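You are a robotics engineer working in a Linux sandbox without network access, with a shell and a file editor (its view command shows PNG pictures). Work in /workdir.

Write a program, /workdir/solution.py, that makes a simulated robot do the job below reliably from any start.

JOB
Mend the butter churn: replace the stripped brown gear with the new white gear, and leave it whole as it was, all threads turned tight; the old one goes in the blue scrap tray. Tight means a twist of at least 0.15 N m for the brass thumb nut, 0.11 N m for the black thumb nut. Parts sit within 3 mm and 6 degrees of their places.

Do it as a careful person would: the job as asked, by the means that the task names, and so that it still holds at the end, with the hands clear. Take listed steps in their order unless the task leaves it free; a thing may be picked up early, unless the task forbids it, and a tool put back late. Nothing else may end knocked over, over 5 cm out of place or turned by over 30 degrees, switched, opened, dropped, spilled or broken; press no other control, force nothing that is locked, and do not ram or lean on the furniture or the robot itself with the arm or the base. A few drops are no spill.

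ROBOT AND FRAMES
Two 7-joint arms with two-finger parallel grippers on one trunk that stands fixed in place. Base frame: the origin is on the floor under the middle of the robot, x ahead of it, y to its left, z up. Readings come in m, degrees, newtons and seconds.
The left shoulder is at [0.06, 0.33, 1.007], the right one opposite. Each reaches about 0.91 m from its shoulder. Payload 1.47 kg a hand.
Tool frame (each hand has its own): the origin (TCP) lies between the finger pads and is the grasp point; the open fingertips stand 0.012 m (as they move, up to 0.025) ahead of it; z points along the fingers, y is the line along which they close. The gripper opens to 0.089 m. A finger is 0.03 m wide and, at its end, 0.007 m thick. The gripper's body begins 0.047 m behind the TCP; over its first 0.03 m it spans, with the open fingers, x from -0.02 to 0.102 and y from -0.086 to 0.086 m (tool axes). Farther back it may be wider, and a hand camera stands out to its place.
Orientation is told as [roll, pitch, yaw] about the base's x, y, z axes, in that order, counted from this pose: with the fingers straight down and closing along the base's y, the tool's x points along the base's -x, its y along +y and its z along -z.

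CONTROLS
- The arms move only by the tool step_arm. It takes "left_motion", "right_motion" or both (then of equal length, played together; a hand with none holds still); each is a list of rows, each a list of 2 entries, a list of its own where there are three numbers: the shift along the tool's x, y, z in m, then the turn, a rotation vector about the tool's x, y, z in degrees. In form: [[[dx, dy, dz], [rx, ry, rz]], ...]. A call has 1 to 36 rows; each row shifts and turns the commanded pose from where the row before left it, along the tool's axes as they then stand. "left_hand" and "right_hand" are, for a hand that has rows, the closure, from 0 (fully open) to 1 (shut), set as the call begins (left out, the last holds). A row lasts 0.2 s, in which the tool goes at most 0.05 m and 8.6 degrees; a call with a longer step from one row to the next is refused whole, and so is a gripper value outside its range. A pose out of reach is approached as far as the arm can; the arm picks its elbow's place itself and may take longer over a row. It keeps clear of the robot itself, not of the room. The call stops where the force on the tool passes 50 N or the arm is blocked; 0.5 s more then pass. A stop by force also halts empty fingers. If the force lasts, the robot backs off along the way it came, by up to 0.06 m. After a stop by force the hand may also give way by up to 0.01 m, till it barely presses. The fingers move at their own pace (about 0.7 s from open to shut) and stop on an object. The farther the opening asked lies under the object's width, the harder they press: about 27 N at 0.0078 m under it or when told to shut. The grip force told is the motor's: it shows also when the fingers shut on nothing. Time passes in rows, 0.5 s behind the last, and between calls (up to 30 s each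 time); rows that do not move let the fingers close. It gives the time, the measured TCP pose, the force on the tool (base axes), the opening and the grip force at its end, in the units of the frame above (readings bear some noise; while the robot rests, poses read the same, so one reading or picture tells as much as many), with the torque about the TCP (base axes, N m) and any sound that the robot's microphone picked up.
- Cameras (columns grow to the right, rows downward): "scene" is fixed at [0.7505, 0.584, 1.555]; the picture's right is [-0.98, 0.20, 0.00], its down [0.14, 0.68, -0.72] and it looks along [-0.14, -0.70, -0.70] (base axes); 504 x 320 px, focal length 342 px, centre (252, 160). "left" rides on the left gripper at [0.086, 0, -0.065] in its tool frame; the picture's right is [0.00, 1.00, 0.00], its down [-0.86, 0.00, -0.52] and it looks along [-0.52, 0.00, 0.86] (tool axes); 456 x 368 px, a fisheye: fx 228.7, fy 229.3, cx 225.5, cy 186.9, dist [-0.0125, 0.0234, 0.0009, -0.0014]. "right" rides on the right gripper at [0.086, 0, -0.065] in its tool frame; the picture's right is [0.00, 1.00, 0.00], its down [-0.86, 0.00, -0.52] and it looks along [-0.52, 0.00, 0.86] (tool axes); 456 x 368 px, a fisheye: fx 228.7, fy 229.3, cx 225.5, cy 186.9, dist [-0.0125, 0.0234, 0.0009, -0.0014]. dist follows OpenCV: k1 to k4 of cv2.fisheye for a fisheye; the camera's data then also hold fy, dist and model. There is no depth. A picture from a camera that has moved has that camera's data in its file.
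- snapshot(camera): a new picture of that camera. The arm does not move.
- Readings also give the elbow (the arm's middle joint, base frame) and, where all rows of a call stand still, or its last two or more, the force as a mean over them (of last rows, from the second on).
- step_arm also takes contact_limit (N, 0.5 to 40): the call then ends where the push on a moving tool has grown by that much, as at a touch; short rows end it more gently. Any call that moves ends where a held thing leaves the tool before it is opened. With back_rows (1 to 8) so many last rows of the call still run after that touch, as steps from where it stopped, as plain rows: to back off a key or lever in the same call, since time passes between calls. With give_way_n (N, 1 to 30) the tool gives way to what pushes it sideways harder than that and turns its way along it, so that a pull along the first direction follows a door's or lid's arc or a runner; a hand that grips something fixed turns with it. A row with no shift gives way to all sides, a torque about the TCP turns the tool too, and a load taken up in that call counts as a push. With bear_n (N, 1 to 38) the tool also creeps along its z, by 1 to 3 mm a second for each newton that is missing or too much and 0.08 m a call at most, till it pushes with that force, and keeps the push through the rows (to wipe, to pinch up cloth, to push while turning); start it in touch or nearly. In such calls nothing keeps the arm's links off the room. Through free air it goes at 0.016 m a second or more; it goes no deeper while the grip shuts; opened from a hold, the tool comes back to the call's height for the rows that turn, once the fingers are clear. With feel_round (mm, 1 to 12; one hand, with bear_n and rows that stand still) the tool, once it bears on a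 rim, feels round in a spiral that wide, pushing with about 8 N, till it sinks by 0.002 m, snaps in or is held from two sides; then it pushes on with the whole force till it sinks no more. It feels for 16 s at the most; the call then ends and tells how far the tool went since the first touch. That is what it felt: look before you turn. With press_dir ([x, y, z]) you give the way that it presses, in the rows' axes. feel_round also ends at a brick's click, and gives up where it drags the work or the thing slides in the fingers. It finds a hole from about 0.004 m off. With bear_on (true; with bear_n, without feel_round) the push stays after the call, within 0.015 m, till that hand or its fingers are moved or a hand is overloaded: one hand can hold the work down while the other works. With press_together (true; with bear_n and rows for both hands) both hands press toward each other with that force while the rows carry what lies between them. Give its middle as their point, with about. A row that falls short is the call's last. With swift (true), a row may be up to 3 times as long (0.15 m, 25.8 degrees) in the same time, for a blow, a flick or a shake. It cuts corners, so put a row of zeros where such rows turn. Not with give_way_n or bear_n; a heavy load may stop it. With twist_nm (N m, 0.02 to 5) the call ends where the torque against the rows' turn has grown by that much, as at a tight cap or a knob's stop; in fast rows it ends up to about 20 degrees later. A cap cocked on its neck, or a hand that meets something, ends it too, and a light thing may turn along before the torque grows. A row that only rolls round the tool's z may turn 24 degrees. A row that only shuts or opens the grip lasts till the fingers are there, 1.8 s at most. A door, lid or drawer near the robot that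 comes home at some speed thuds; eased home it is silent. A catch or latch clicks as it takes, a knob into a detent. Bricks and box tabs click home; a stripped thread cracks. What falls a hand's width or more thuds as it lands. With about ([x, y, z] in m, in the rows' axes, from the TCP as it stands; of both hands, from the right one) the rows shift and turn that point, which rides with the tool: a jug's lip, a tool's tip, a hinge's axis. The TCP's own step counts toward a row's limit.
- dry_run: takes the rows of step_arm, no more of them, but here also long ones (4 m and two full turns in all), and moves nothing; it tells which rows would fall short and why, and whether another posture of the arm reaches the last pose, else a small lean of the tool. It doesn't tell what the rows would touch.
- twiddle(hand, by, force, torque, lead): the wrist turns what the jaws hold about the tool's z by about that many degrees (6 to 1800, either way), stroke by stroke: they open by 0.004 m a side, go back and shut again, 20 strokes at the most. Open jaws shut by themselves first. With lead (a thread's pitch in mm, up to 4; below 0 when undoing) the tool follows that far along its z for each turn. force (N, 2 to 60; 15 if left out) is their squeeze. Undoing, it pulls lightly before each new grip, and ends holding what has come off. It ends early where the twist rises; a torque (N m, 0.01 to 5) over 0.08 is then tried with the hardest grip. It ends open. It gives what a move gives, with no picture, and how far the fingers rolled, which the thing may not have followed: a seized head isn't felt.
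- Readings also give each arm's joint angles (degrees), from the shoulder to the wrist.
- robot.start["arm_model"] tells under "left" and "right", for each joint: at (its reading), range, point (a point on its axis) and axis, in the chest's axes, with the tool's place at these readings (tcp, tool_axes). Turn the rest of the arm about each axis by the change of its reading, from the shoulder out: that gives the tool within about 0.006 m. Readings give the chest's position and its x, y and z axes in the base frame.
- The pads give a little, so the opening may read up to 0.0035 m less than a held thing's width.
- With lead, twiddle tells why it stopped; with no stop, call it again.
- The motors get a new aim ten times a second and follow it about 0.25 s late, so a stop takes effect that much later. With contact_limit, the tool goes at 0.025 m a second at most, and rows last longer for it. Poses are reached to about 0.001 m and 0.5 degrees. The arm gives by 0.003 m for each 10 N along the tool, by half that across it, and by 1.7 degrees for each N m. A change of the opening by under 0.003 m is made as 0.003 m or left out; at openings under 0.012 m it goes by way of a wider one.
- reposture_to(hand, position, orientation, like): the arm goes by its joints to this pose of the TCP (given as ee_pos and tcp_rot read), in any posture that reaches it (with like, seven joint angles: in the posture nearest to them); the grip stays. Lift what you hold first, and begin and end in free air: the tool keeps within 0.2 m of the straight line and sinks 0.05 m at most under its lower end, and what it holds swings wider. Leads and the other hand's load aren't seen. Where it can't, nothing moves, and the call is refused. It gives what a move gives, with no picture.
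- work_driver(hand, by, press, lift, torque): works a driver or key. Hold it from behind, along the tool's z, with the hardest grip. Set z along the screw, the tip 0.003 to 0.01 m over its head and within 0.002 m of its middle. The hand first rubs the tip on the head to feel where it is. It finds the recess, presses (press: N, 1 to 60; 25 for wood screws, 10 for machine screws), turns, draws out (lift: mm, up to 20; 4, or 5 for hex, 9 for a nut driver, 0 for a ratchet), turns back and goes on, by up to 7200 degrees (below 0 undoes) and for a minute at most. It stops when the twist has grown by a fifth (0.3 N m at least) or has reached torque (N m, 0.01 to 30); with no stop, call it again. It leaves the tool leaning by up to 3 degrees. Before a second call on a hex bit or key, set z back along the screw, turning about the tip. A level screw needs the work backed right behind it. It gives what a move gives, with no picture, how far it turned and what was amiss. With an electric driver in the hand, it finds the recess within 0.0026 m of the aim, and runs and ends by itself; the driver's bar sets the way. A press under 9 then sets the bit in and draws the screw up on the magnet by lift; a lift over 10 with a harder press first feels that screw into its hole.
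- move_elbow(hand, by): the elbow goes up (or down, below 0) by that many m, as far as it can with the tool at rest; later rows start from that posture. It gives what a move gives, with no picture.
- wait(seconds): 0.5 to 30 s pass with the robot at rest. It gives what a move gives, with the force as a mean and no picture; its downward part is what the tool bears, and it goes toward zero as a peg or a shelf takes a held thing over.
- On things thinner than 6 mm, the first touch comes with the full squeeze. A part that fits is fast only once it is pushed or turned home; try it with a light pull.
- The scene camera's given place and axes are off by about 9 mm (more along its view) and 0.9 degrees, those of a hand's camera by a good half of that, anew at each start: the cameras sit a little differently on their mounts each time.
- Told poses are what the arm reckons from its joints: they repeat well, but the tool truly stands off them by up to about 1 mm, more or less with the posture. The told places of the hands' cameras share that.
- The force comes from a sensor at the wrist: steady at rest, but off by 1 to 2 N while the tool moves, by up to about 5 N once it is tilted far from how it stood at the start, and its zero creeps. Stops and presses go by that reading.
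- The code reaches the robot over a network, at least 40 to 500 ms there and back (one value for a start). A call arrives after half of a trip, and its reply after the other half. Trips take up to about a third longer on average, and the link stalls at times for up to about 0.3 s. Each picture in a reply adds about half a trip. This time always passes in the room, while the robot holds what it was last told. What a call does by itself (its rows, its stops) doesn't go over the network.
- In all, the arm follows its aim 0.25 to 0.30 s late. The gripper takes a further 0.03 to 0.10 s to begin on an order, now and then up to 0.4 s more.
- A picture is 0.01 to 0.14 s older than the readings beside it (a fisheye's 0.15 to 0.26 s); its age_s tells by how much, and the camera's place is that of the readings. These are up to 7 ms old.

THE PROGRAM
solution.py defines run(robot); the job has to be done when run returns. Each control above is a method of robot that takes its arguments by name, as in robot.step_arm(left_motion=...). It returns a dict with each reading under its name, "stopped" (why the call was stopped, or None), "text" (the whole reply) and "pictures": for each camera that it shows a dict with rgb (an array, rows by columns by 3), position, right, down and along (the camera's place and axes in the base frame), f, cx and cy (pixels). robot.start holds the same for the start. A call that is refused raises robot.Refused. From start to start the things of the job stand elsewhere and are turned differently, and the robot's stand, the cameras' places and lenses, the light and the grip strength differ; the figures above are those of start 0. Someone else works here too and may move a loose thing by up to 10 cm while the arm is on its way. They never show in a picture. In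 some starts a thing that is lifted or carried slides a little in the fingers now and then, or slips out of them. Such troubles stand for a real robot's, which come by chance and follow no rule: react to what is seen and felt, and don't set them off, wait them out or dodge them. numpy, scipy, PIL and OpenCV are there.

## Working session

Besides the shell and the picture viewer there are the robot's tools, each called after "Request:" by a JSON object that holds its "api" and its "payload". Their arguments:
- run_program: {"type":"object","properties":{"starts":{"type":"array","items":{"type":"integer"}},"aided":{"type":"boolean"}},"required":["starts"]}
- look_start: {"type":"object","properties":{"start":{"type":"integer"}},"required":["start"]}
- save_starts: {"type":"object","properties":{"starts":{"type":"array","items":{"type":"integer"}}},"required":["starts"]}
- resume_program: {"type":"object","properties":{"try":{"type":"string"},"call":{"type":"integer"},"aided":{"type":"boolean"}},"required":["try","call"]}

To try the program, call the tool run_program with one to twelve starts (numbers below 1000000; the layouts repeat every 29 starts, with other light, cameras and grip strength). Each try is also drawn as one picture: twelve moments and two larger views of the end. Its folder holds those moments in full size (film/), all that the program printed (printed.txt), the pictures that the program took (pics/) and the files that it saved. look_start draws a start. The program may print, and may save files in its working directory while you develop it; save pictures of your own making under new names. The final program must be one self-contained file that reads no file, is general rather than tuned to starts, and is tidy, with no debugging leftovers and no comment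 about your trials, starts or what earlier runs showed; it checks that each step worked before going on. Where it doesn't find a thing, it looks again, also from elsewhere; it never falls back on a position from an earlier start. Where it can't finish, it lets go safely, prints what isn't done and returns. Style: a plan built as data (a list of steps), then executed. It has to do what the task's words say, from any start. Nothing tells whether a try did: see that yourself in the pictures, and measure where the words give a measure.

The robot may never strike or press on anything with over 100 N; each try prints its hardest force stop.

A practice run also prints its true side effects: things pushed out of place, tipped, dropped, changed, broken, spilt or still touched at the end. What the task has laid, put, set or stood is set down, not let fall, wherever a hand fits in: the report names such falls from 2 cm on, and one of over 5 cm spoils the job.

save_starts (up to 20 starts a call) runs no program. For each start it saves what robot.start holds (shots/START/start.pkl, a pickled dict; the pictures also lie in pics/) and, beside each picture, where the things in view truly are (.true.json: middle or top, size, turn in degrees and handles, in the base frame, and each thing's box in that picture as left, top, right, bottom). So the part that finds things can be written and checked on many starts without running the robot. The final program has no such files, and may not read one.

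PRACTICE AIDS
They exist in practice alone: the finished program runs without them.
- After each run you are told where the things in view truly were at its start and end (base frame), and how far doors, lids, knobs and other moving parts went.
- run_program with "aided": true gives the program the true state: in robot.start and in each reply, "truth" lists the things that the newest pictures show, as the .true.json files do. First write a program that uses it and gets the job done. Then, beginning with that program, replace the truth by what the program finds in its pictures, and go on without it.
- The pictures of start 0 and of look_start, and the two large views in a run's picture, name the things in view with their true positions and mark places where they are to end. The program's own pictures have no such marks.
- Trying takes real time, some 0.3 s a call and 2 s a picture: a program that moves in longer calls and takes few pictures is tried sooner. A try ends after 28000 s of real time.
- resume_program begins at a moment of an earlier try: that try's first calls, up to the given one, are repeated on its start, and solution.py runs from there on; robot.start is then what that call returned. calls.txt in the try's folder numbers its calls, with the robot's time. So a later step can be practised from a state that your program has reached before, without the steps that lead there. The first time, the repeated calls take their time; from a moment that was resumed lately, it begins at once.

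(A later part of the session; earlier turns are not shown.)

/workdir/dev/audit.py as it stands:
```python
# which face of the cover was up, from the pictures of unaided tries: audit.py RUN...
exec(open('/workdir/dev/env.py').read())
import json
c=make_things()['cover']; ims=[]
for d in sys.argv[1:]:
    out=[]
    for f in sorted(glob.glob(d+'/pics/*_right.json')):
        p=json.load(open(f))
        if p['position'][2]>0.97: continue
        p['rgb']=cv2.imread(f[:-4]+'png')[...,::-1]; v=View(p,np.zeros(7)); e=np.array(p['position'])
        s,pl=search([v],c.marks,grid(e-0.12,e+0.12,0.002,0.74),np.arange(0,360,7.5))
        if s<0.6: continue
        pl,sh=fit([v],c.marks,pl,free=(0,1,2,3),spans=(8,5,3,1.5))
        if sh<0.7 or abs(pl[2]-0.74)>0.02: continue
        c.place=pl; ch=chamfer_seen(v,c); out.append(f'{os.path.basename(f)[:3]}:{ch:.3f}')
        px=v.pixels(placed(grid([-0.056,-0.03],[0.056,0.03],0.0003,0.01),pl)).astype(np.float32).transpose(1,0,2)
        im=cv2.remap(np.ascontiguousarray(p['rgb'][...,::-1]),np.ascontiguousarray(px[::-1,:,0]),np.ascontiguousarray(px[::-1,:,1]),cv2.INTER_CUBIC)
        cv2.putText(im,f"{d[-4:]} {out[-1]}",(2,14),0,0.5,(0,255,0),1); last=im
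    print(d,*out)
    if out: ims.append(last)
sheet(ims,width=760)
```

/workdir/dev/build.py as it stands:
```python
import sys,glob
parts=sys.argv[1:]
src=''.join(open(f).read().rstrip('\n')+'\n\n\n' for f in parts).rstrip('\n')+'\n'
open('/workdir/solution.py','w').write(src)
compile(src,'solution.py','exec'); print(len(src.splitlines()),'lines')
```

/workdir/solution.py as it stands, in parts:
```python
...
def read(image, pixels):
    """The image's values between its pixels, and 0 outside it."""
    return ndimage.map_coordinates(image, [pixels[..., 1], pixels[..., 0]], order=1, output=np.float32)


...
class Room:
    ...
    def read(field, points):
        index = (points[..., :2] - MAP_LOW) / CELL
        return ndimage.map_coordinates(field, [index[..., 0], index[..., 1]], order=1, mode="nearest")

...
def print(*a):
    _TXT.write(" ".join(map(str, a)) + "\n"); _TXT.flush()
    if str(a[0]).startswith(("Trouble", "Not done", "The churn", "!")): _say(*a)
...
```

Request:
{"api": "run_program", "payload": {"starts": [362,363,364,366], "aided": true}}

```text
start 362: the program ran to its end; ended at 926 s after 425 calls; force stops 0; side effects: none; picture: runs/077_start362/film.png
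truly, at the start (base frame, m): butter churn middle [0.693, -0.165, 0.855], turned -134.0 degrees; new white gear middle [0.59, -0.391, 0.77], turned -30.0 degrees; gear cover middle [0.665, -0.193, 0.917], turned -134.0 degrees; churn crank middle [0.627, -0.234, 0.963], turned -134.0 degrees; brass thumb nut middle [0.692, -0.166, 0.929], turned -134.0 degrees; black thumb nut middle [0.648, -0.211, 0.969], turned -134.0 degrees; stripped brown gear middle [0.648, -0.211, 0.93], turned -134.0 degrees; churn scrap top [0.629, 0.104, 0.744], turned -122.0 degrees; blue scrap tray middle [0.629, 0.104, 0.751], turned -122.0 degrees
truly, at the end (base frame, m): butter churn middle [0.693, -0.165, 0.855], turned -134.0 degrees; new white gear middle [0.59, -0.391, 0.77], turned -30.0 degrees; gear cover middle [0.665, -0.193, 0.917], turned -134.0 degrees; churn crank middle [0.627, -0.234, 0.964], turned -135.0 degrees; brass thumb nut middle [0.692, -0.166, 0.929], turned 152.0 degrees; black thumb nut middle [0.648, -0.211, 0.969], turned 159.0 degrees; stripped brown gear middle [0.648, -0.212, 0.93], turned -134.0 degrees; churn scrap top [0.629, 0.104, 0.744], turned -122.0 degrees
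! perched black nut -0.002 0.004
Trouble at 'take off the black nut': the black nut has slipped out of the right hand
! perched brass nut -0.011 -0.018
Trouble at 'take off the brass nut': the brass nut has slipped out of the right hand
Trouble at 'screw on the brass nut': the brass nut has slipped out of the right hand
The churn is mended.

start 363: the program ran to its end; ended at 879 s after 375 calls; force stops 0; side effects: none; picture: runs/077_start363/film.png
truly, at the start (base frame, m): butter churn middle [0.645, -0.14, 0.855], turned -76.0 degrees; new white gear middle [0.671, 0.094, 0.77], turned -156.0 degrees; gear cover middle [0.654, -0.179, 0.917], turned -76.0 degrees; churn crank middle [0.668, -0.233, 0.963], turned -76.0 degrees; brass thumb nut middle [0.645, -0.142, 0.929], turned -76.0 degrees; black thumb nut middle [0.66, -0.203, 0.969], turned -76.0 degrees; stripped brown gear middle [0.66, -0.203, 0.93], turned -76.0 degrees; churn scrap top [0.646, 0.209, 0.744], turned -79.0 degrees
truly, at the end (base frame, m): butter churn middle [0.645, -0.139, 0.855], turned -77.0 degrees; new white gear middle [0.671, 0.094, 0.77], turned -156.0 degrees; gear cover middle [0.654, -0.178, 0.917], turned -77.0 degrees; churn crank middle [0.668, -0.233, 0.963], turned -78.0 degrees; brass thumb nut middle [0.646, -0.141, 0.929], turned -114.0 degrees; black thumb nut middle [0.66, -0.202, 0.969], turned -163.0 degrees; stripped brown gear middle [0.661, -0.202, 0.93], turned -78.0 degrees; churn scrap top [0.646, 0.209, 0.744], turned -79.0 degrees
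! perched black nut -0.002 0.004
Trouble at 'take off the black nut': the black nut has slipped out of the right hand
! perched brass nut -0.022 0.018
Trouble at 'take off the brass nut': the brass nut has slipped out of the right hand
The churn is mended.

start 364: the program ran to its end; ended at 851 s after 366 calls; force stops 0; side effects: none; picture: runs/077_start364/film.png
truly, at the start (base frame, m): butter churn middle [0.689, -0.119, 0.855], turned -102.0 degrees; new white gear middle [0.748, -0.271, 0.77], turned 83.0 degrees; gear cover middle [0.681, -0.157, 0.917], turned -102.0 degrees; churn crank middle [0.669, -0.213, 0.963], turned -102.0 degrees; brass thumb nut middle [0.689, -0.12, 0.929], turned -102.0 degrees; black thumb nut middle [0.676, -0.182, 0.969], turned -102.0 degrees; stripped brown gear middle [0.676, -0.182, 0.93], turned -102.0 degrees; churn scrap top [0.625, 0.078, 0.744], turned -58.0 degrees; blue scrap tray middle [0.625, 0.078, 0.751], turned -58.0 degrees
truly, at the end (base frame, m): butter churn middle [0.691, -0.117, 0.855], turned -103.0 degrees; new white gear middle [0.748, -0.271, 0.77], turned 83.0 degrees; gear cover middle [0.682, -0.156, 0.917], turned -103.0 degrees; churn crank middle [0.671, -0.211, 0.963], turned -102.0 degrees; brass thumb nut middle [0.69, -0.119, 0.929], turned -160.0 degrees; black thumb nut middle [0.676, -0.18, 0.969], turned -3.0 degrees; stripped brown gear middle [0.677, -0.18, 0.93], turned -102.0 degrees; churn scrap top [0.625, 0.078, 0.744], turned -58.0 degrees
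! perched black nut -0.002 0.011
Trouble at 'take off the black nut': the black nut has slipped out of the right hand
! perched brass nut -0.014 -0.018
Trouble at 'take off the brass nut': the brass nut has slipped out of the right hand
The churn is mended.

start 366: the program ran to its end; ended at 1000 s after 367 calls; force stops 0; side effects: none; picture: runs/077_start366/film.png
truly, at the start (base frame, m): butter churn middle [0.692, -0.2, 0.855], turned -83.0 degrees; new white gear middle [0.665, -0.011, 0.77], turned 115.0 degrees; gear cover middle [0.697, -0.239, 0.917], turned -83.0 degrees; churn crank middle [0.704, -0.295, 0.963], turned -83.0 degrees; brass thumb nut middle [0.692, -0.202, 0.929], turned -83.0 degrees; black thumb nut middle [0.7, -0.264, 0.969], turned -83.0 degrees; stripped brown gear middle [0.7, -0.264, 0.93], turned -83.0 degrees; churn scrap top [0.638, 0.26, 0.744], turned -108.0 degrees
truly, at the end (base frame, m): butter churn middle [0.697, -0.208, 0.855], turned -92.0 degrees; new white gear middle [0.665, -0.011, 0.77], turned 115.0 degrees; gear cover middle [0.696, -0.248, 0.917], turned -92.0 degrees; churn crank middle [0.694, -0.304, 0.963], turned -93.0 degrees; brass thumb nut middle [0.696, -0.209, 0.929], turned 170.0 degrees; black thumb nut middle [0.695, -0.272, 0.969], turned 7.0 degrees; stripped brown gear middle [0.695, -0.272, 0.93], turned -93.0 degrees; churn scrap top [0.638, 0.26, 0.744], turned -108.0 degrees
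! perched black nut -0.002 0.005
Trouble at 'take off the black nut': the black nut has slipped out of the right hand
! perched brass nut -0.006 0.018
Trouble at 'take off the brass nut': the brass nut has slipped out of the right hand
The churn is mended.
```

```bash
cd /workdir; python3 dev/build.py src/*.py; cp solution.py dev/keep/clean_v078.py; grep -nE "open\(|pickle|truth|import |print\(" solution.py; python3 - <<'E'
import ast,re
src=open('/workdir/solution.py').read(); t=ast.parse(src)
names=[n.name for n in ast.walk(t) if isinstance(n,(ast.FunctionDef,ast.ClassDef))]+[x.id for n in t.body if isinstance(n,ast.Assign) for tg in n.targets for x in ast.walk(tg) if isinstance(x,ast.Name)]
print('unused:',[n for n in names if len(re.findall(r'\b'+n+r'\b',src))<2])
E
(A=8 python3 dev/upsets.py fall 1 > /tmp/fall.txt 2>&1 &)
```

```text
1938 lines
6:from contextlib import suppress
7:from dataclasses import dataclass, replace
8:from itertools import islice, product
10:import cv2
11:import numpy as np
12:from scipy import ndimage
13:from scipy.optimize import least_squares
14:from scipy.spatial.transform import Rotation
1926:        print(f"Trouble at '{title}': {trouble}")
1936:            print("Not done:", "; ".join(title for title, *_ in PLAN[number:]))
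1938:    print("The churn is mended.")
unused: ['run']
```

Request:
{"api": "run_program", "payload": {"starts": [1072,1073,1074,1075,1076,1077,1078,1079,1080,1081,1082,1083]}}

```text
start 1072: the program ran to its end; ended at 1074 s after 477 calls; force stops 0; side effects: none; picture: runs/078_start1072/film.png
truly, at the start (base frame, m): butter churn middle [0.642, -0.115, 0.855], turned -111.0 degrees; new white gear middle [0.794, -0.173, 0.77], turned 41.0 degrees; gear cover middle [0.627, -0.152, 0.917], turned -111.0 degrees; churn crank middle [0.606, -0.205, 0.963], turned -111.0 degrees; brass thumb nut middle [0.641, -0.117, 0.929], turned -111.0 degrees; black thumb nut middle [0.618, -0.175, 0.969], turned -111.0 degrees; stripped brown gear middle [0.618, -0.175, 0.93], turned -111.0 degrees; churn scrap top [0.651, 0.206, 0.744], turned -117.0 degrees
truly, at the end (base frame, m): butter churn middle [0.642, -0.118, 0.855], turned -110.0 degrees; new white gear middle [0.62, -0.179, 0.93], turned 72.0 degrees; gear cover middle [0.628, -0.155, 0.917], turned -109.0 degrees; churn crank middle [0.611, -0.208, 0.963], turned -108.0 degrees; brass thumb nut middle [0.641, -0.119, 0.929], turned 155.0 degrees; black thumb nut middle [0.62, -0.178, 0.969], turned 172.0 degrees; stripped brown gear middle [0.652, 0.204, 0.774], turned -89.0 degrees; churn scrap top [0.651, 0.206, 0.744], turned -117.0 degrees
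Trouble at 'put the brown gear in the tray': the right hand can't get to the tray
The churn is mended.

start 1073: the program ran to its end; ended at 1066 s after 439 calls; force stops 0; side effects: none; picture: runs/078_start1073/film.png
truly, at the start (base frame, m): butter churn middle [0.626, -0.189, 0.855], turned -106.0 degrees; new white gear middle [0.843, 0.022, 0.77], turned 73.0 degrees; gear cover middle [0.615, -0.227, 0.917], turned -106.0 degrees; churn crank middle [0.6, -0.281, 0.963], turned -106.0 degrees; brass thumb nut middle [0.626, -0.19, 0.929], turned -106.0 degrees; black thumb nut middle [0.609, -0.251, 0.969], turned -106.0 degrees; stripped brown gear middle [0.609, -0.251, 0.93], turned -106.0 degrees; churn scrap top [0.619, 0.16, 0.744], turned -95.0 degrees
truly, at the end (base frame, m): butter churn middle [0.626, -0.188, 0.855], turned -106.0 degrees; new white gear middle [0.608, -0.25, 0.93], turned 162.0 degrees; gear cover middle [0.615, -0.226, 0.917], turned -106.0 degrees; churn crank middle [0.599, -0.28, 0.963], turned -108.0 degrees; brass thumb nut middle [0.625, -0.189, 0.929], turned 161.0 degrees; black thumb nut middle [0.608, -0.25, 0.969], turned 176.0 degrees; stripped brown gear middle [0.619, 0.161, 0.774], turned -74.0 degrees; churn scrap top [0.619, 0.16, 0.744], turned -95.0 degrees
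Trouble at 'fit the white gear': the right hand has missed the white gear
The churn is mended.

start 1074: the program ran to its end; ended at 1106 s after 455 calls; force stops 0; side effects: churn crank nut on the floor; picture: runs/078_start1074/film.png
truly, at the start (base frame, m): butter churn middle [0.71, -0.173, 0.855], turned -106.0 degrees; new white gear middle [0.797, 0.103, 0.77], turned -151.0 degrees; gear cover middle [0.7, -0.211, 0.917], turned -106.0 degrees; churn crank middle [0.684, -0.266, 0.963], turned -106.0 degrees; brass thumb nut middle [0.71, -0.175, 0.929], turned -106.0 degrees; black thumb nut middle [0.693, -0.235, 0.969], turned -106.0 degrees; stripped brown gear middle [0.693, -0.235, 0.93], turned -106.0 degrees; churn scrap top [0.674, 0.277, 0.744], turned -86.0 degrees
truly, at the end (base frame, m): butter churn middle [0.71, -0.172, 0.855], turned -106.0 degrees; new white gear middle [0.692, -0.234, 0.93], turned 164.0 degrees; gear cover middle [0.699, -0.21, 0.917], turned -107.0 degrees; churn crank middle [0.684, -0.265, 0.963], turned -106.0 degrees; brass thumb nut middle [0.71, -0.173, 0.929], turned -19.0 degrees; black thumb nut middle [0.346, -0.157, 0.008], turned -74.0 degrees; stripped brown gear middle [0.674, 0.277, 0.774], turned -63.0 degrees; churn scrap top [0.674, 0.277, 0.744], turned -86.0 degrees
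Trouble at 'take off the cover': the cover has slipped out of the right hand
Trouble at 'fit the cover': the right hand can't get at the cover
Trouble at 'fit the cover': the cover has slipped out of the right hand
Trouble at 'fit the cover': the right hand can't get a view of the black nut
Trouble at 'screw on the black nut': the black nut can't be brought where it has to go
Trouble at 'screw on the black nut': the black nut can't be brought where it has to go
Trouble at 'screw on the black nut': the black nut can't be brought where it has to go
Trouble at 'screw on the black nut': the black nut can't be brought where it has to go
Trouble at 'screw on the black nut': the black nut can't be brought where it has to go
Trouble at 'screw on the black nut': the black nut can't be brought where it has to go
Trouble at 'screw on the black nut': the black nut can't be brought where it has to go
Trouble at 'screw on the black nut': the black nut can't be brought where it has to go
Not done: screw on the black nut; stand the churn where it stood; point the crank as it was; take the hands away

start 1075: the program ran to its end; ended at 1003 s after 435 calls; force stops 0; side effects: none; picture: runs/078_start1075/film.png
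truly, at the start (base frame, m): butter churn middle [0.742, -0.33, 0.855], turned -142.0 degrees; new white gear middle [0.888, -0.11, 0.77], turned -100.0 degrees; gear cover middle [0.711, -0.354, 0.917], turned -142.0 degrees; churn crank middle [0.666, -0.389, 0.963], turned -142.0 degrees; brass thumb nut middle [0.74, -0.331, 0.929], turned -142.0 degrees; black thumb nut middle [0.691, -0.37, 0.969], turned -142.0 degrees; stripped brown gear middle [0.691, -0.37, 0.93], turned -142.0 degrees; churn scrap top [0.644, 0.11, 0.744], turned -56.0 degrees
truly, at the end (base frame, m): butter churn middle [0.74, -0.325, 0.855], turned -139.0 degrees; new white gear middle [0.692, -0.368, 0.93], turned -141.0 degrees; gear cover middle [0.711, -0.351, 0.917], turned -139.0 degrees; churn crank middle [0.668, -0.388, 0.963], turned -141.0 degrees; brass thumb nut middle [0.739, -0.326, 0.929], turned 53.0 degrees; black thumb nut middle [0.692, -0.367, 0.969], turned -43.0 degrees; stripped brown gear middle [0.644, 0.11, 0.774], turned -94.0 degrees; churn scrap top [0.644, 0.11, 0.744], turned -56.0 degrees
Trouble at 'fit the white gear': the right hand has missed the white gear
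The churn is mended.

start 1076: the program ran to its end; ended at 997 s after 430 calls; force stops 0; side effects: none; picture: runs/078_start1076/film.png
truly, at the start (base frame, m): butter churn middle [0.603, -0.123, 0.855], turned -67.0 degrees; new white gear middle [0.754, -0.137, 0.77], turned 127.0 degrees; gear cover middle [0.619, -0.159, 0.917], turned -67.0 degrees; churn crank middle [0.64, -0.211, 0.963], turned -67.0 degrees; brass thumb nut middle [0.604, -0.124, 0.929], turned -67.0 degrees; black thumb nut middle [0.628, -0.182, 0.969], turned -67.0 degrees; stripped brown gear middle [0.628, -0.182, 0.93], turned -67.0 degrees; churn scrap top [0.807, 0.213, 0.744], turned -118.0 degrees
truly, at the end (base frame, m): butter churn middle [0.604, -0.123, 0.855], turned -67.0 degrees; new white gear middle [0.629, -0.182, 0.93], turned 111.0 degrees; gear cover middle [0.619, -0.159, 0.917], turned -67.0 degrees; churn crank middle [0.641, -0.211, 0.963], turned -69.0 degrees; brass thumb nut middle [0.604, -0.124, 0.929], turned -158.0 degrees; black thumb nut middle [0.628, -0.182, 0.969], turned -145.0 degrees; stripped brown gear middle [0.807, 0.214, 0.774], turned 9.0 degrees; churn scrap top [0.807, 0.213, 0.744], turned -118.0 degrees
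The churn is mended.

start 1077: the program ran to its end; ended at 984 s after 428 calls; force stops 0; side effects: none; picture: runs/078_start1077/film.png
truly, at the start (base frame, m): butter churn middle [0.669, -0.22, 0.855], turned -89.0 degrees; new white gear middle [0.802, 0.001, 0.77], turned -166.0 degrees; gear cover middle [0.669, -0.26, 0.917], turned -89.0 degrees; churn crank middle [0.669, -0.316, 0.963], turned -89.0 degrees; brass thumb nut middle [0.669, -0.222, 0.929], turned -89.0 degrees; black thumb nut middle [0.669, -0.285, 0.969], turned -89.0 degrees; stripped brown gear middle [0.669, -0.285, 0.93], turned -89.0 degrees; churn scrap top [0.706, 0.305, 0.744], turned -90.0 degrees
truly, at the end (base frame, m): butter churn middle [0.668, -0.219, 0.855], turned -90.0 degrees; new white gear middle [0.669, -0.283, 0.93], turned 89.0 degrees; gear cover middle [0.669, -0.258, 0.917], turned -90.0 degrees; churn crank middle [0.669, -0.315, 0.964], turned -91.0 degrees; brass thumb nut middle [0.668, -0.22, 0.929], turned 101.0 degrees; black thumb nut middle [0.669, -0.283, 0.969], turned -162.0 degrees; stripped brown gear middle [0.706, 0.305, 0.774], turned 73.0 degrees; churn scrap top [0.706, 0.305, 0.744], turned -90.0 degrees
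The churn is mended.

start 1078: the program ran to its end; ended at 1134 s after 434 calls; force stops 0; side effects: none; picture: runs/078_start1078/film.png
truly, at the start (base frame, m): butter churn middle [0.688, -0.192, 0.855], turned -127.0 degrees; new white gear middle [0.849, -0.252, 0.77], turned -127.0 degrees; gear cover middle [0.664, -0.224, 0.917], turned -127.0 degrees; churn crank middle [0.631, -0.269, 0.963], turned -127.0 degrees; brass thumb nut middle [0.687, -0.194, 0.929], turned -127.0 degrees; black thumb nut middle [0.65, -0.244, 0.969], turned -127.0 degrees; stripped brown gear middle [0.649, -0.244, 0.93], turned -127.0 degrees; churn scrap top [0.74, 0.19, 0.744], turned -98.0 degrees
truly, at the end (base frame, m): butter churn middle [0.688, -0.192, 0.855], turned -127.0 degrees; new white gear middle [0.65, -0.244, 0.93], turned -129.0 degrees; gear cover middle [0.665, -0.224, 0.917], turned -126.0 degrees; churn crank middle [0.631, -0.269, 0.963], turned -129.0 degrees; black thumb nut middle [0.65, -0.244, 0.969], turned 155.0 degrees; stripped brown gear middle [0.741, 0.191, 0.774], turned -24.0 degrees; churn scrap top [0.74, 0.19, 0.744], turned -98.0 degrees
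truly, parts that move: wheelie bin lid turns from 0 (shut) to 110 (open) degrees: -0 at the start, -0 to -0 on the way, -0 at the end
The churn is mended.

start 1079: the program ran to its end; ended at 1031 s after 441 calls; force stops 0; side effects: none; picture: runs/078_start1079/film.png
truly, at the start (base frame, m): butter churn middle [0.699, -0.197, 0.855], turned -87.0 degrees; new white gear middle [0.675, 0.093, 0.77], turned -60.0 degrees; gear cover middle [0.701, -0.236, 0.917], turned -87.0 degrees; churn crank middle [0.704, -0.293, 0.963], turned -87.0 degrees; brass thumb nut middle [0.699, -0.198, 0.929], turned -87.0 degrees; black thumb nut middle [0.702, -0.261, 0.969], turned -87.0 degrees; stripped brown gear middle [0.702, -0.261, 0.93], turned -87.0 degrees; churn scrap top [0.752, 0.402, 0.744], turned -91.0 degrees
truly, at the end (base frame, m): butter churn middle [0.7, -0.197, 0.855], turned -87.0 degrees; new white gear middle [0.703, -0.261, 0.93], turned 1.0 degrees; gear cover middle [0.702, -0.237, 0.917], turned -88.0 degrees; churn crank middle [0.704, -0.293, 0.963], turned -89.0 degrees; black thumb nut middle [0.703, -0.261, 0.969], turned -174.0 degrees; stripped brown gear middle [0.752, 0.401, 0.774], turned 28.0 degrees; churn scrap top [0.752, 0.402, 0.744], turned -91.0 degrees
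truly, parts that move: wheelie bin lid turns from 0 (shut) to 110 (open) degrees: -0 at the start, -0 to -0 on the way, -0 at the end
Trouble at 'screw on the brass nut': the brass nut has slipped out of the right hand
The churn is mended.

start 1080: the program ran to its end; ended at 1007 s after 432 calls; force stops 0; side effects: none; picture: runs/078_start1080/film.png
truly, at the start (base frame, m): butter churn middle [0.682, -0.209, 0.855], turned -72.0 degrees; new white gear middle [0.868, -0.075, 0.77], turned 40.0 degrees; gear cover middle [0.694, -0.246, 0.917], turned -72.0 degrees; churn crank middle [0.712, -0.3, 0.963], turned -72.0 degrees; brass thumb nut middle [0.682, -0.21, 0.929], turned -72.0 degrees; black thumb nut middle [0.702, -0.27, 0.969], turned -72.0 degrees; stripped brown gear middle [0.702, -0.27, 0.93], turned -72.0 degrees; churn scrap top [0.679, 0.186, 0.744], turned -117.0 degrees
truly, at the end (base frame, m): butter churn middle [0.682, -0.209, 0.855], turned -72.0 degrees; gear cover middle [0.695, -0.246, 0.917], turned -72.0 degrees; churn crank middle [0.712, -0.3, 0.963], turned -73.0 degrees; stripped brown gear middle [0.677, 0.186, 0.774], turned 14.0 degrees; churn scrap top [0.679, 0.186, 0.744], turned -117.0 degrees
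The churn is mended.

start 1081: the program ran to its end; ended at 1283 s after 511 calls; force stops 0; side effects: none; picture: runs/078_start1081/film.png
truly, at the start (base frame, m): butter churn middle [0.64, -0.103, 0.855], turned -49.0 degrees; new white gear middle [0.768, 0.092, 0.77], turned 35.0 degrees; gear cover middle [0.666, -0.133, 0.917], turned -49.0 degrees; churn crank middle [0.703, -0.176, 0.963], turned -49.0 degrees; brass thumb nut middle [0.641, -0.104, 0.929], turned -49.0 degrees; black thumb nut middle [0.682, -0.152, 0.969], turned -49.0 degrees; stripped brown gear middle [0.682, -0.152, 0.93], turned -49.0 degrees; churn scrap top [0.767, 0.219, 0.744], turned 175.0 degrees
truly, at the end (base frame, m): butter churn middle [0.642, -0.101, 0.855], turned -51.0 degrees; new white gear middle [0.683, -0.15, 0.93], turned 128.0 degrees; gear cover middle [0.667, -0.131, 0.917], turned -51.0 degrees; churn crank middle [0.703, -0.175, 0.963], turned -52.0 degrees; brass thumb nut middle [0.643, -0.102, 0.929], turned 142.0 degrees; black thumb nut middle [0.683, -0.151, 0.969], turned 31.0 degrees; stripped brown gear middle [0.767, 0.219, 0.774], turned -86.0 degrees; churn scrap top [0.767, 0.219, 0.744], turned 175.0 degrees
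Trouble at 'fit the white gear': the right hand has missed the white gear
Trouble at 'fit the white gear': the right hand can't get at the white gear
Trouble at 'fit the white gear': the right hand has missed the white gear
Trouble at 'fit the cover': the cover has slipped out of the right hand
The churn is mended.

start 1082: the program ran to its end; ended at 1138 s after 421 calls; force stops 0; side effects: none; picture: runs/078_start1082/film.png
truly, at the start (base frame, m): butter churn middle [0.69, -0.202, 0.855], turned -102.0 degrees; new white gear middle [0.784, 0.1, 0.77], turned -91.0 degrees; gear cover middle [0.682, -0.241, 0.917], turned -102.0 degrees; churn crank middle [0.67, -0.296, 0.963], turned -102.0 degrees; brass thumb nut middle [0.69, -0.203, 0.929], turned -102.0 degrees; black thumb nut middle [0.677, -0.265, 0.969], turned -102.0 degrees; stripped brown gear middle [0.677, -0.265, 0.93], turned -102.0 degrees; churn scrap top [0.71, 0.285, 0.744], turned -95.0 degrees
truly, at the end (base frame, m): butter churn middle [0.69, -0.201, 0.855], turned -102.0 degrees; new white gear middle [0.677, -0.264, 0.93], turned -103.0 degrees; gear cover middle [0.683, -0.239, 0.917], turned -102.0 degrees; brass thumb nut middle [0.69, -0.202, 0.929], turned 114.0 degrees; black thumb nut middle [0.677, -0.264, 0.969], turned 176.0 degrees; stripped brown gear middle [0.71, 0.284, 0.774], turned -116.0 degrees; churn scrap top [0.71, 0.285, 0.744], turned -95.0 degrees
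truly, parts that move: wheelie bin lid turns from 0 (shut) to 110 (open) degrees: -0 at the start, -0 to -0 on the way, -0 at the end
The churn is mended.

start 1083: the program ran to its end; ended at 1018 s after 443 calls; force stops 0; side effects: none; picture: runs/078_start1083/film.png
truly, at the start (base frame, m): butter churn middle [0.67, -0.117, 0.855], turned -84.0 degrees; new white gear middle [0.612, 0.147, 0.77], turned -83.0 degrees; gear cover middle [0.674, -0.157, 0.917], turned -84.0 degrees; churn crank middle [0.679, -0.213, 0.963], turned -84.0 degrees; brass thumb nut middle [0.67, -0.119, 0.929], turned -84.0 degrees; black thumb nut middle [0.676, -0.181, 0.969], turned -84.0 degrees; stripped brown gear middle [0.676, -0.181, 0.93], turned -84.0 degrees; churn scrap top [0.822, 0.266, 0.744], turned -96.0 degrees
truly, at the end (base frame, m): butter churn middle [0.671, -0.117, 0.855], turned -84.0 degrees; new white gear middle [0.678, -0.181, 0.93], turned -175.0 degrees; gear cover middle [0.676, -0.155, 0.917], turned -84.0 degrees; churn crank middle [0.682, -0.212, 0.963], turned -85.0 degrees; brass thumb nut middle [0.671, -0.118, 0.929], turned -179.0 degrees; black thumb nut middle [0.678, -0.181, 0.969], turned 7.0 degrees; stripped brown gear middle [0.823, 0.267, 0.774], turned -26.0 degrees; churn scrap top [0.822, 0.266, 0.744], turned -96.0 degrees
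The churn is mended.
```

```bash
cd /workdir; python3 dev/audit.py runs/078_start1081; cp /tmp/m.png /tmp/a.png; python3 - <<'E'
import glob,cv2,numpy as np,re
def pics(s): return sorted(glob.glob(f'runs/078_start{s}/pics/*_right.png'),key=lambda p:int(re.findall(r'(\d+)_right',p)[0]))
ims=[]
for s in (1078,1079,1080,1081,1082,1083):
    f=pics(s)[-1]; im=cv2.resize(cv2.imread(f)[:230],None,fx=1.4,fy=1.4,interpolation=cv2.INTER_CUBIC); cv2.putText(im,f'{s}',(10,25),0,0.7,(255,255,255),2); ims.append(im)
cv2.imwrite('/tmp/m.png',np.vstack([np.hstack(ims[:3]),np.hstack(ims[3:])]))
print([int(re.findall(r'(\d+)_right',p)[0]) for p in pics(1074)])
E
cat /tmp/fall.txt | tail -9 | cut -c1-200
```

```text
runs/078_start1081 332:0.001 341:0.001 351:0.008 353:0.002 355:0.001 359:0.000
[0, 5, 7, 10, 13, 15, 18, 20, 29, 31, 108, 120, 190, 198, 209, 256, 258, 274, 276, 278, 281, 283, 293, 295, 305, 307, 309, 313, 315, 317, 320, 322, 324, 338, 340, 342, 344, 346, 348, 359, 361, 363, 377, 379, 381, 383, 385, 387, 389, 405, 409, 484, 491, 493]
black nut 1 of 39
brass nut 1 of 39
brown gear 0 of 26
cover 0 of 40
crank 0 of 39
white gear 0 of 24
49/5/0 fell to [ 0.619 -0.152] flat churn [ 0.69 -0.13] [] later: the brass nut cant be brought where it has to go j5 35 j6 39 swing 23 18s
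49/14/0 fell to [ 0.607 -0.166] flat churn [ 0.69 -0.13] [] screw on the black nut: the black nut cant be brought where it has to go j5 61 j6 31 swing 23 38s
```

View /tmp/m.png

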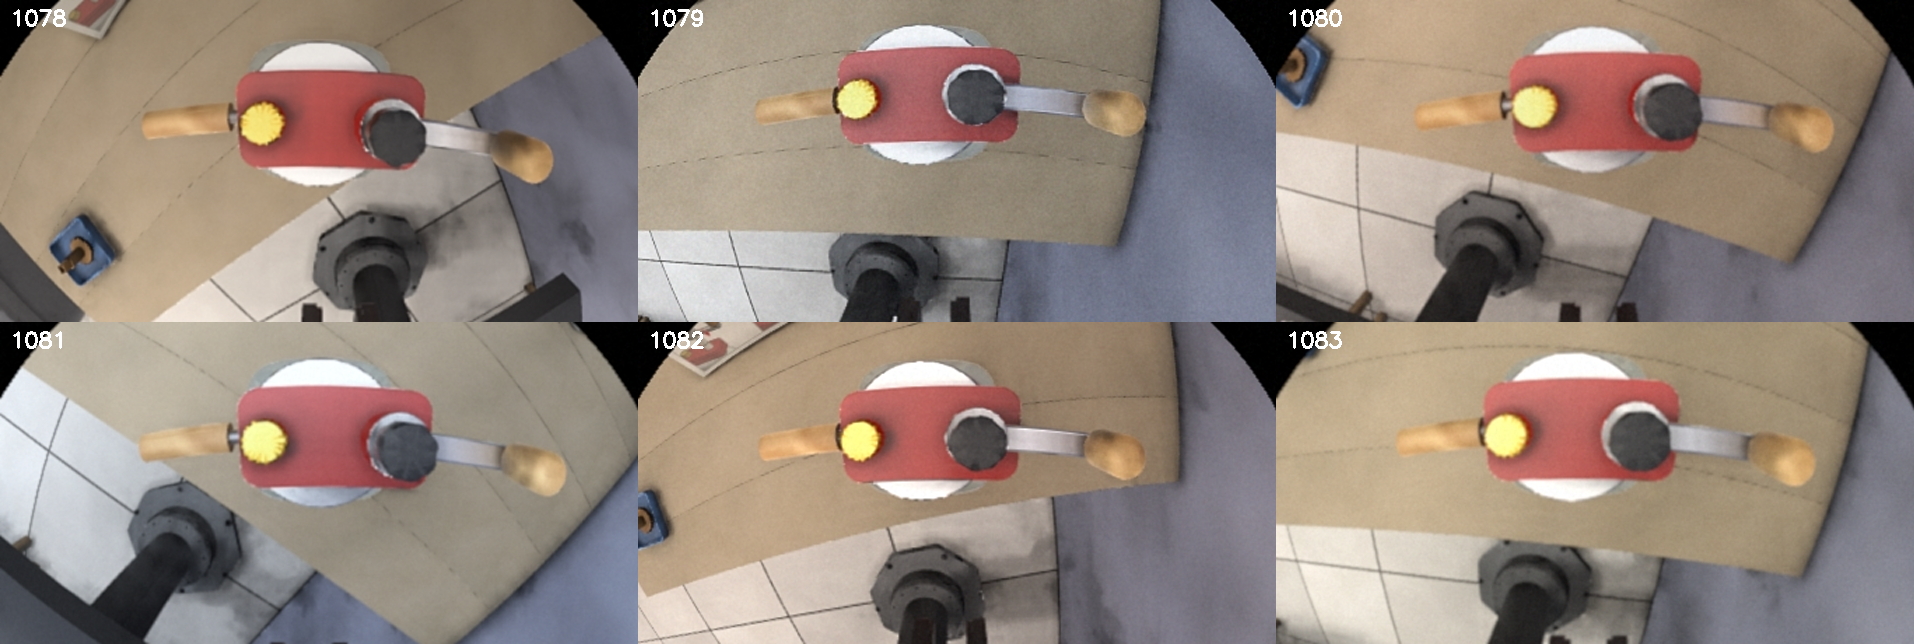

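View /tmp/a.png

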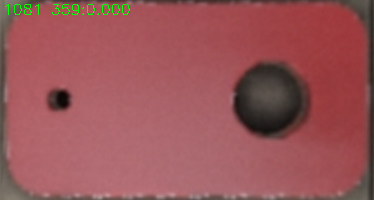

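```bash
cd /workdir; python3 - <<'E'
import cv2,numpy as np
ims=[]
for n in (198,209,309,313,315,317,320,322,324,338,340,342):
    im=cv2.imread(f'runs/078_start1074/pics/{n:03d}_right.png'); cv2.putText(im,str(n),(10,25),0,0.7,(255,255,255),2); ims.append(im)
cv2.imwrite('/tmp/m.png',np.vstack([np.hstack(ims[k:k+4]) for k in (0,4,8)]))
E
```

```text
(no output)
```

View /tmp/m.png

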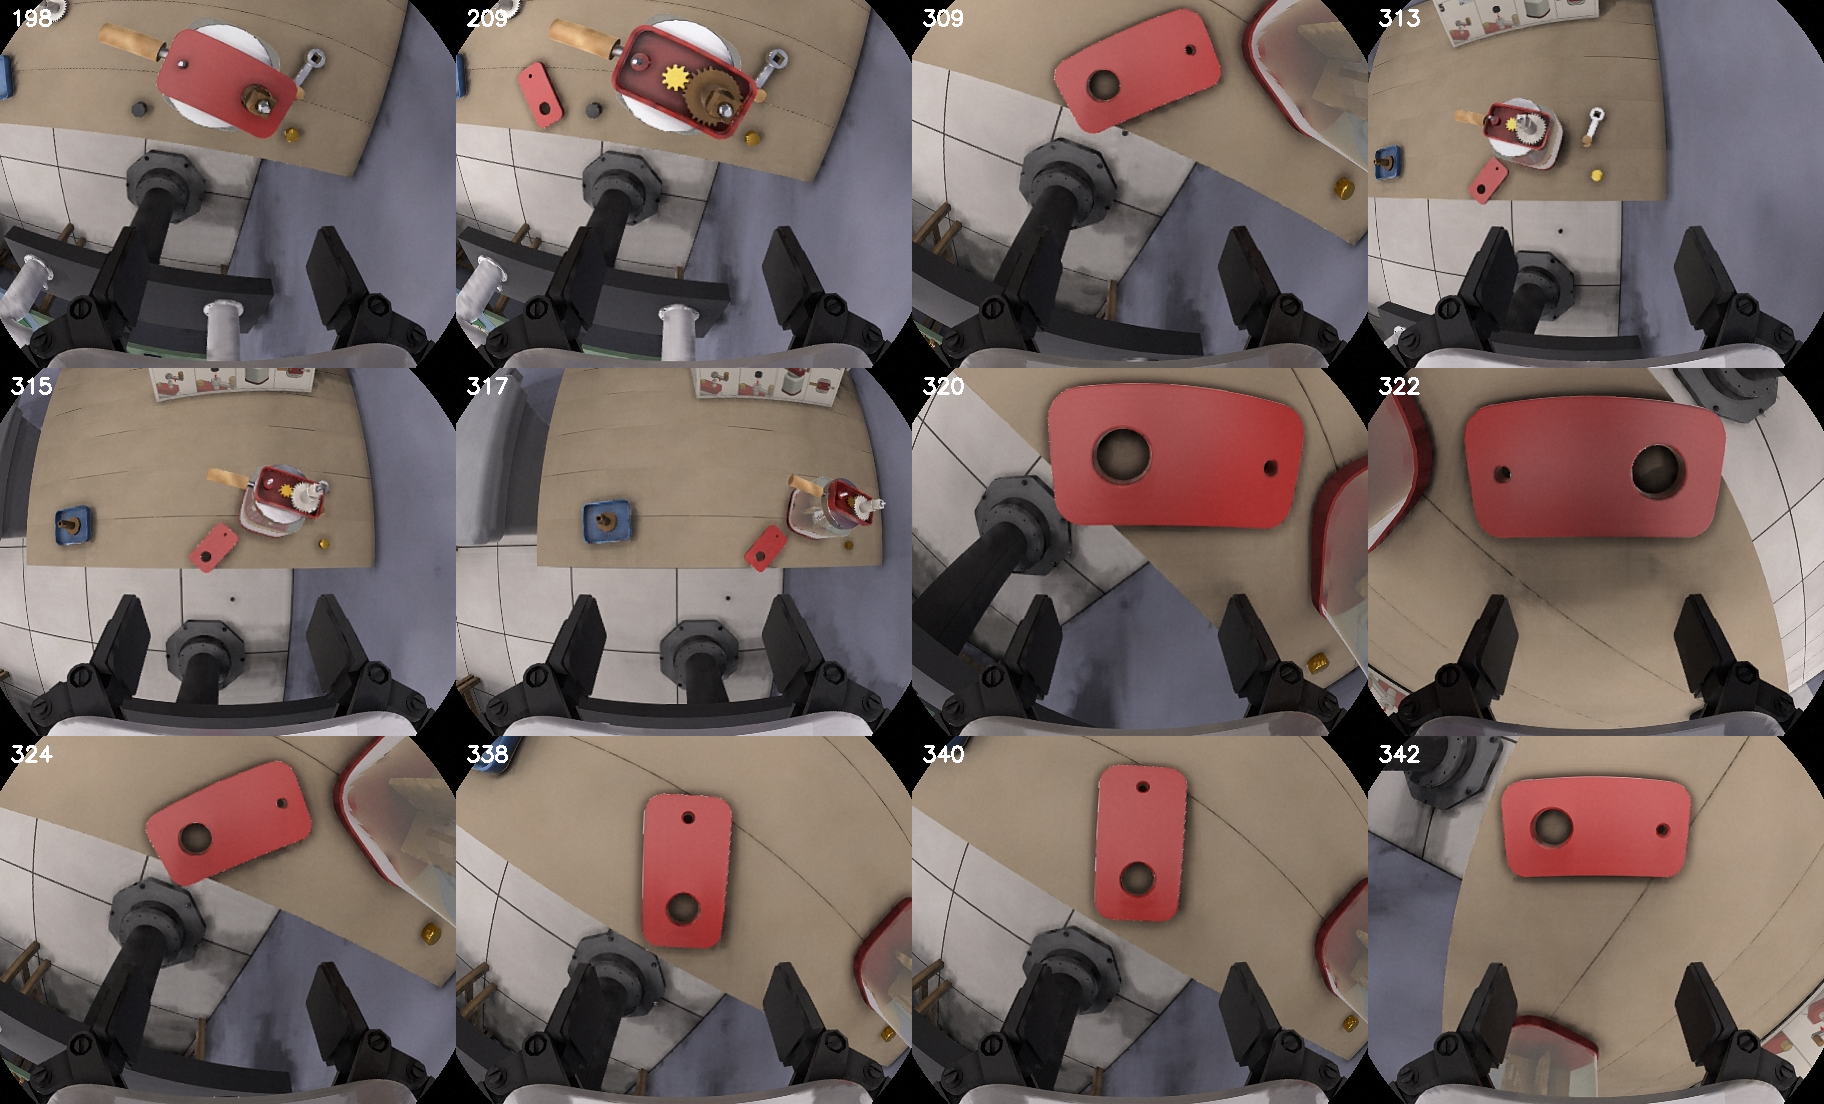

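```bash
cd /workdir && cmp solution.py dev/keep/clean_v078.py && echo identical && python3 -m py_compile solution.py && wc -l solution.py && grep -nE "open\(|pickle|truth|np\.load|imread|imwrite" solution.py | head
```

```text
identical
1938 solution.py
```

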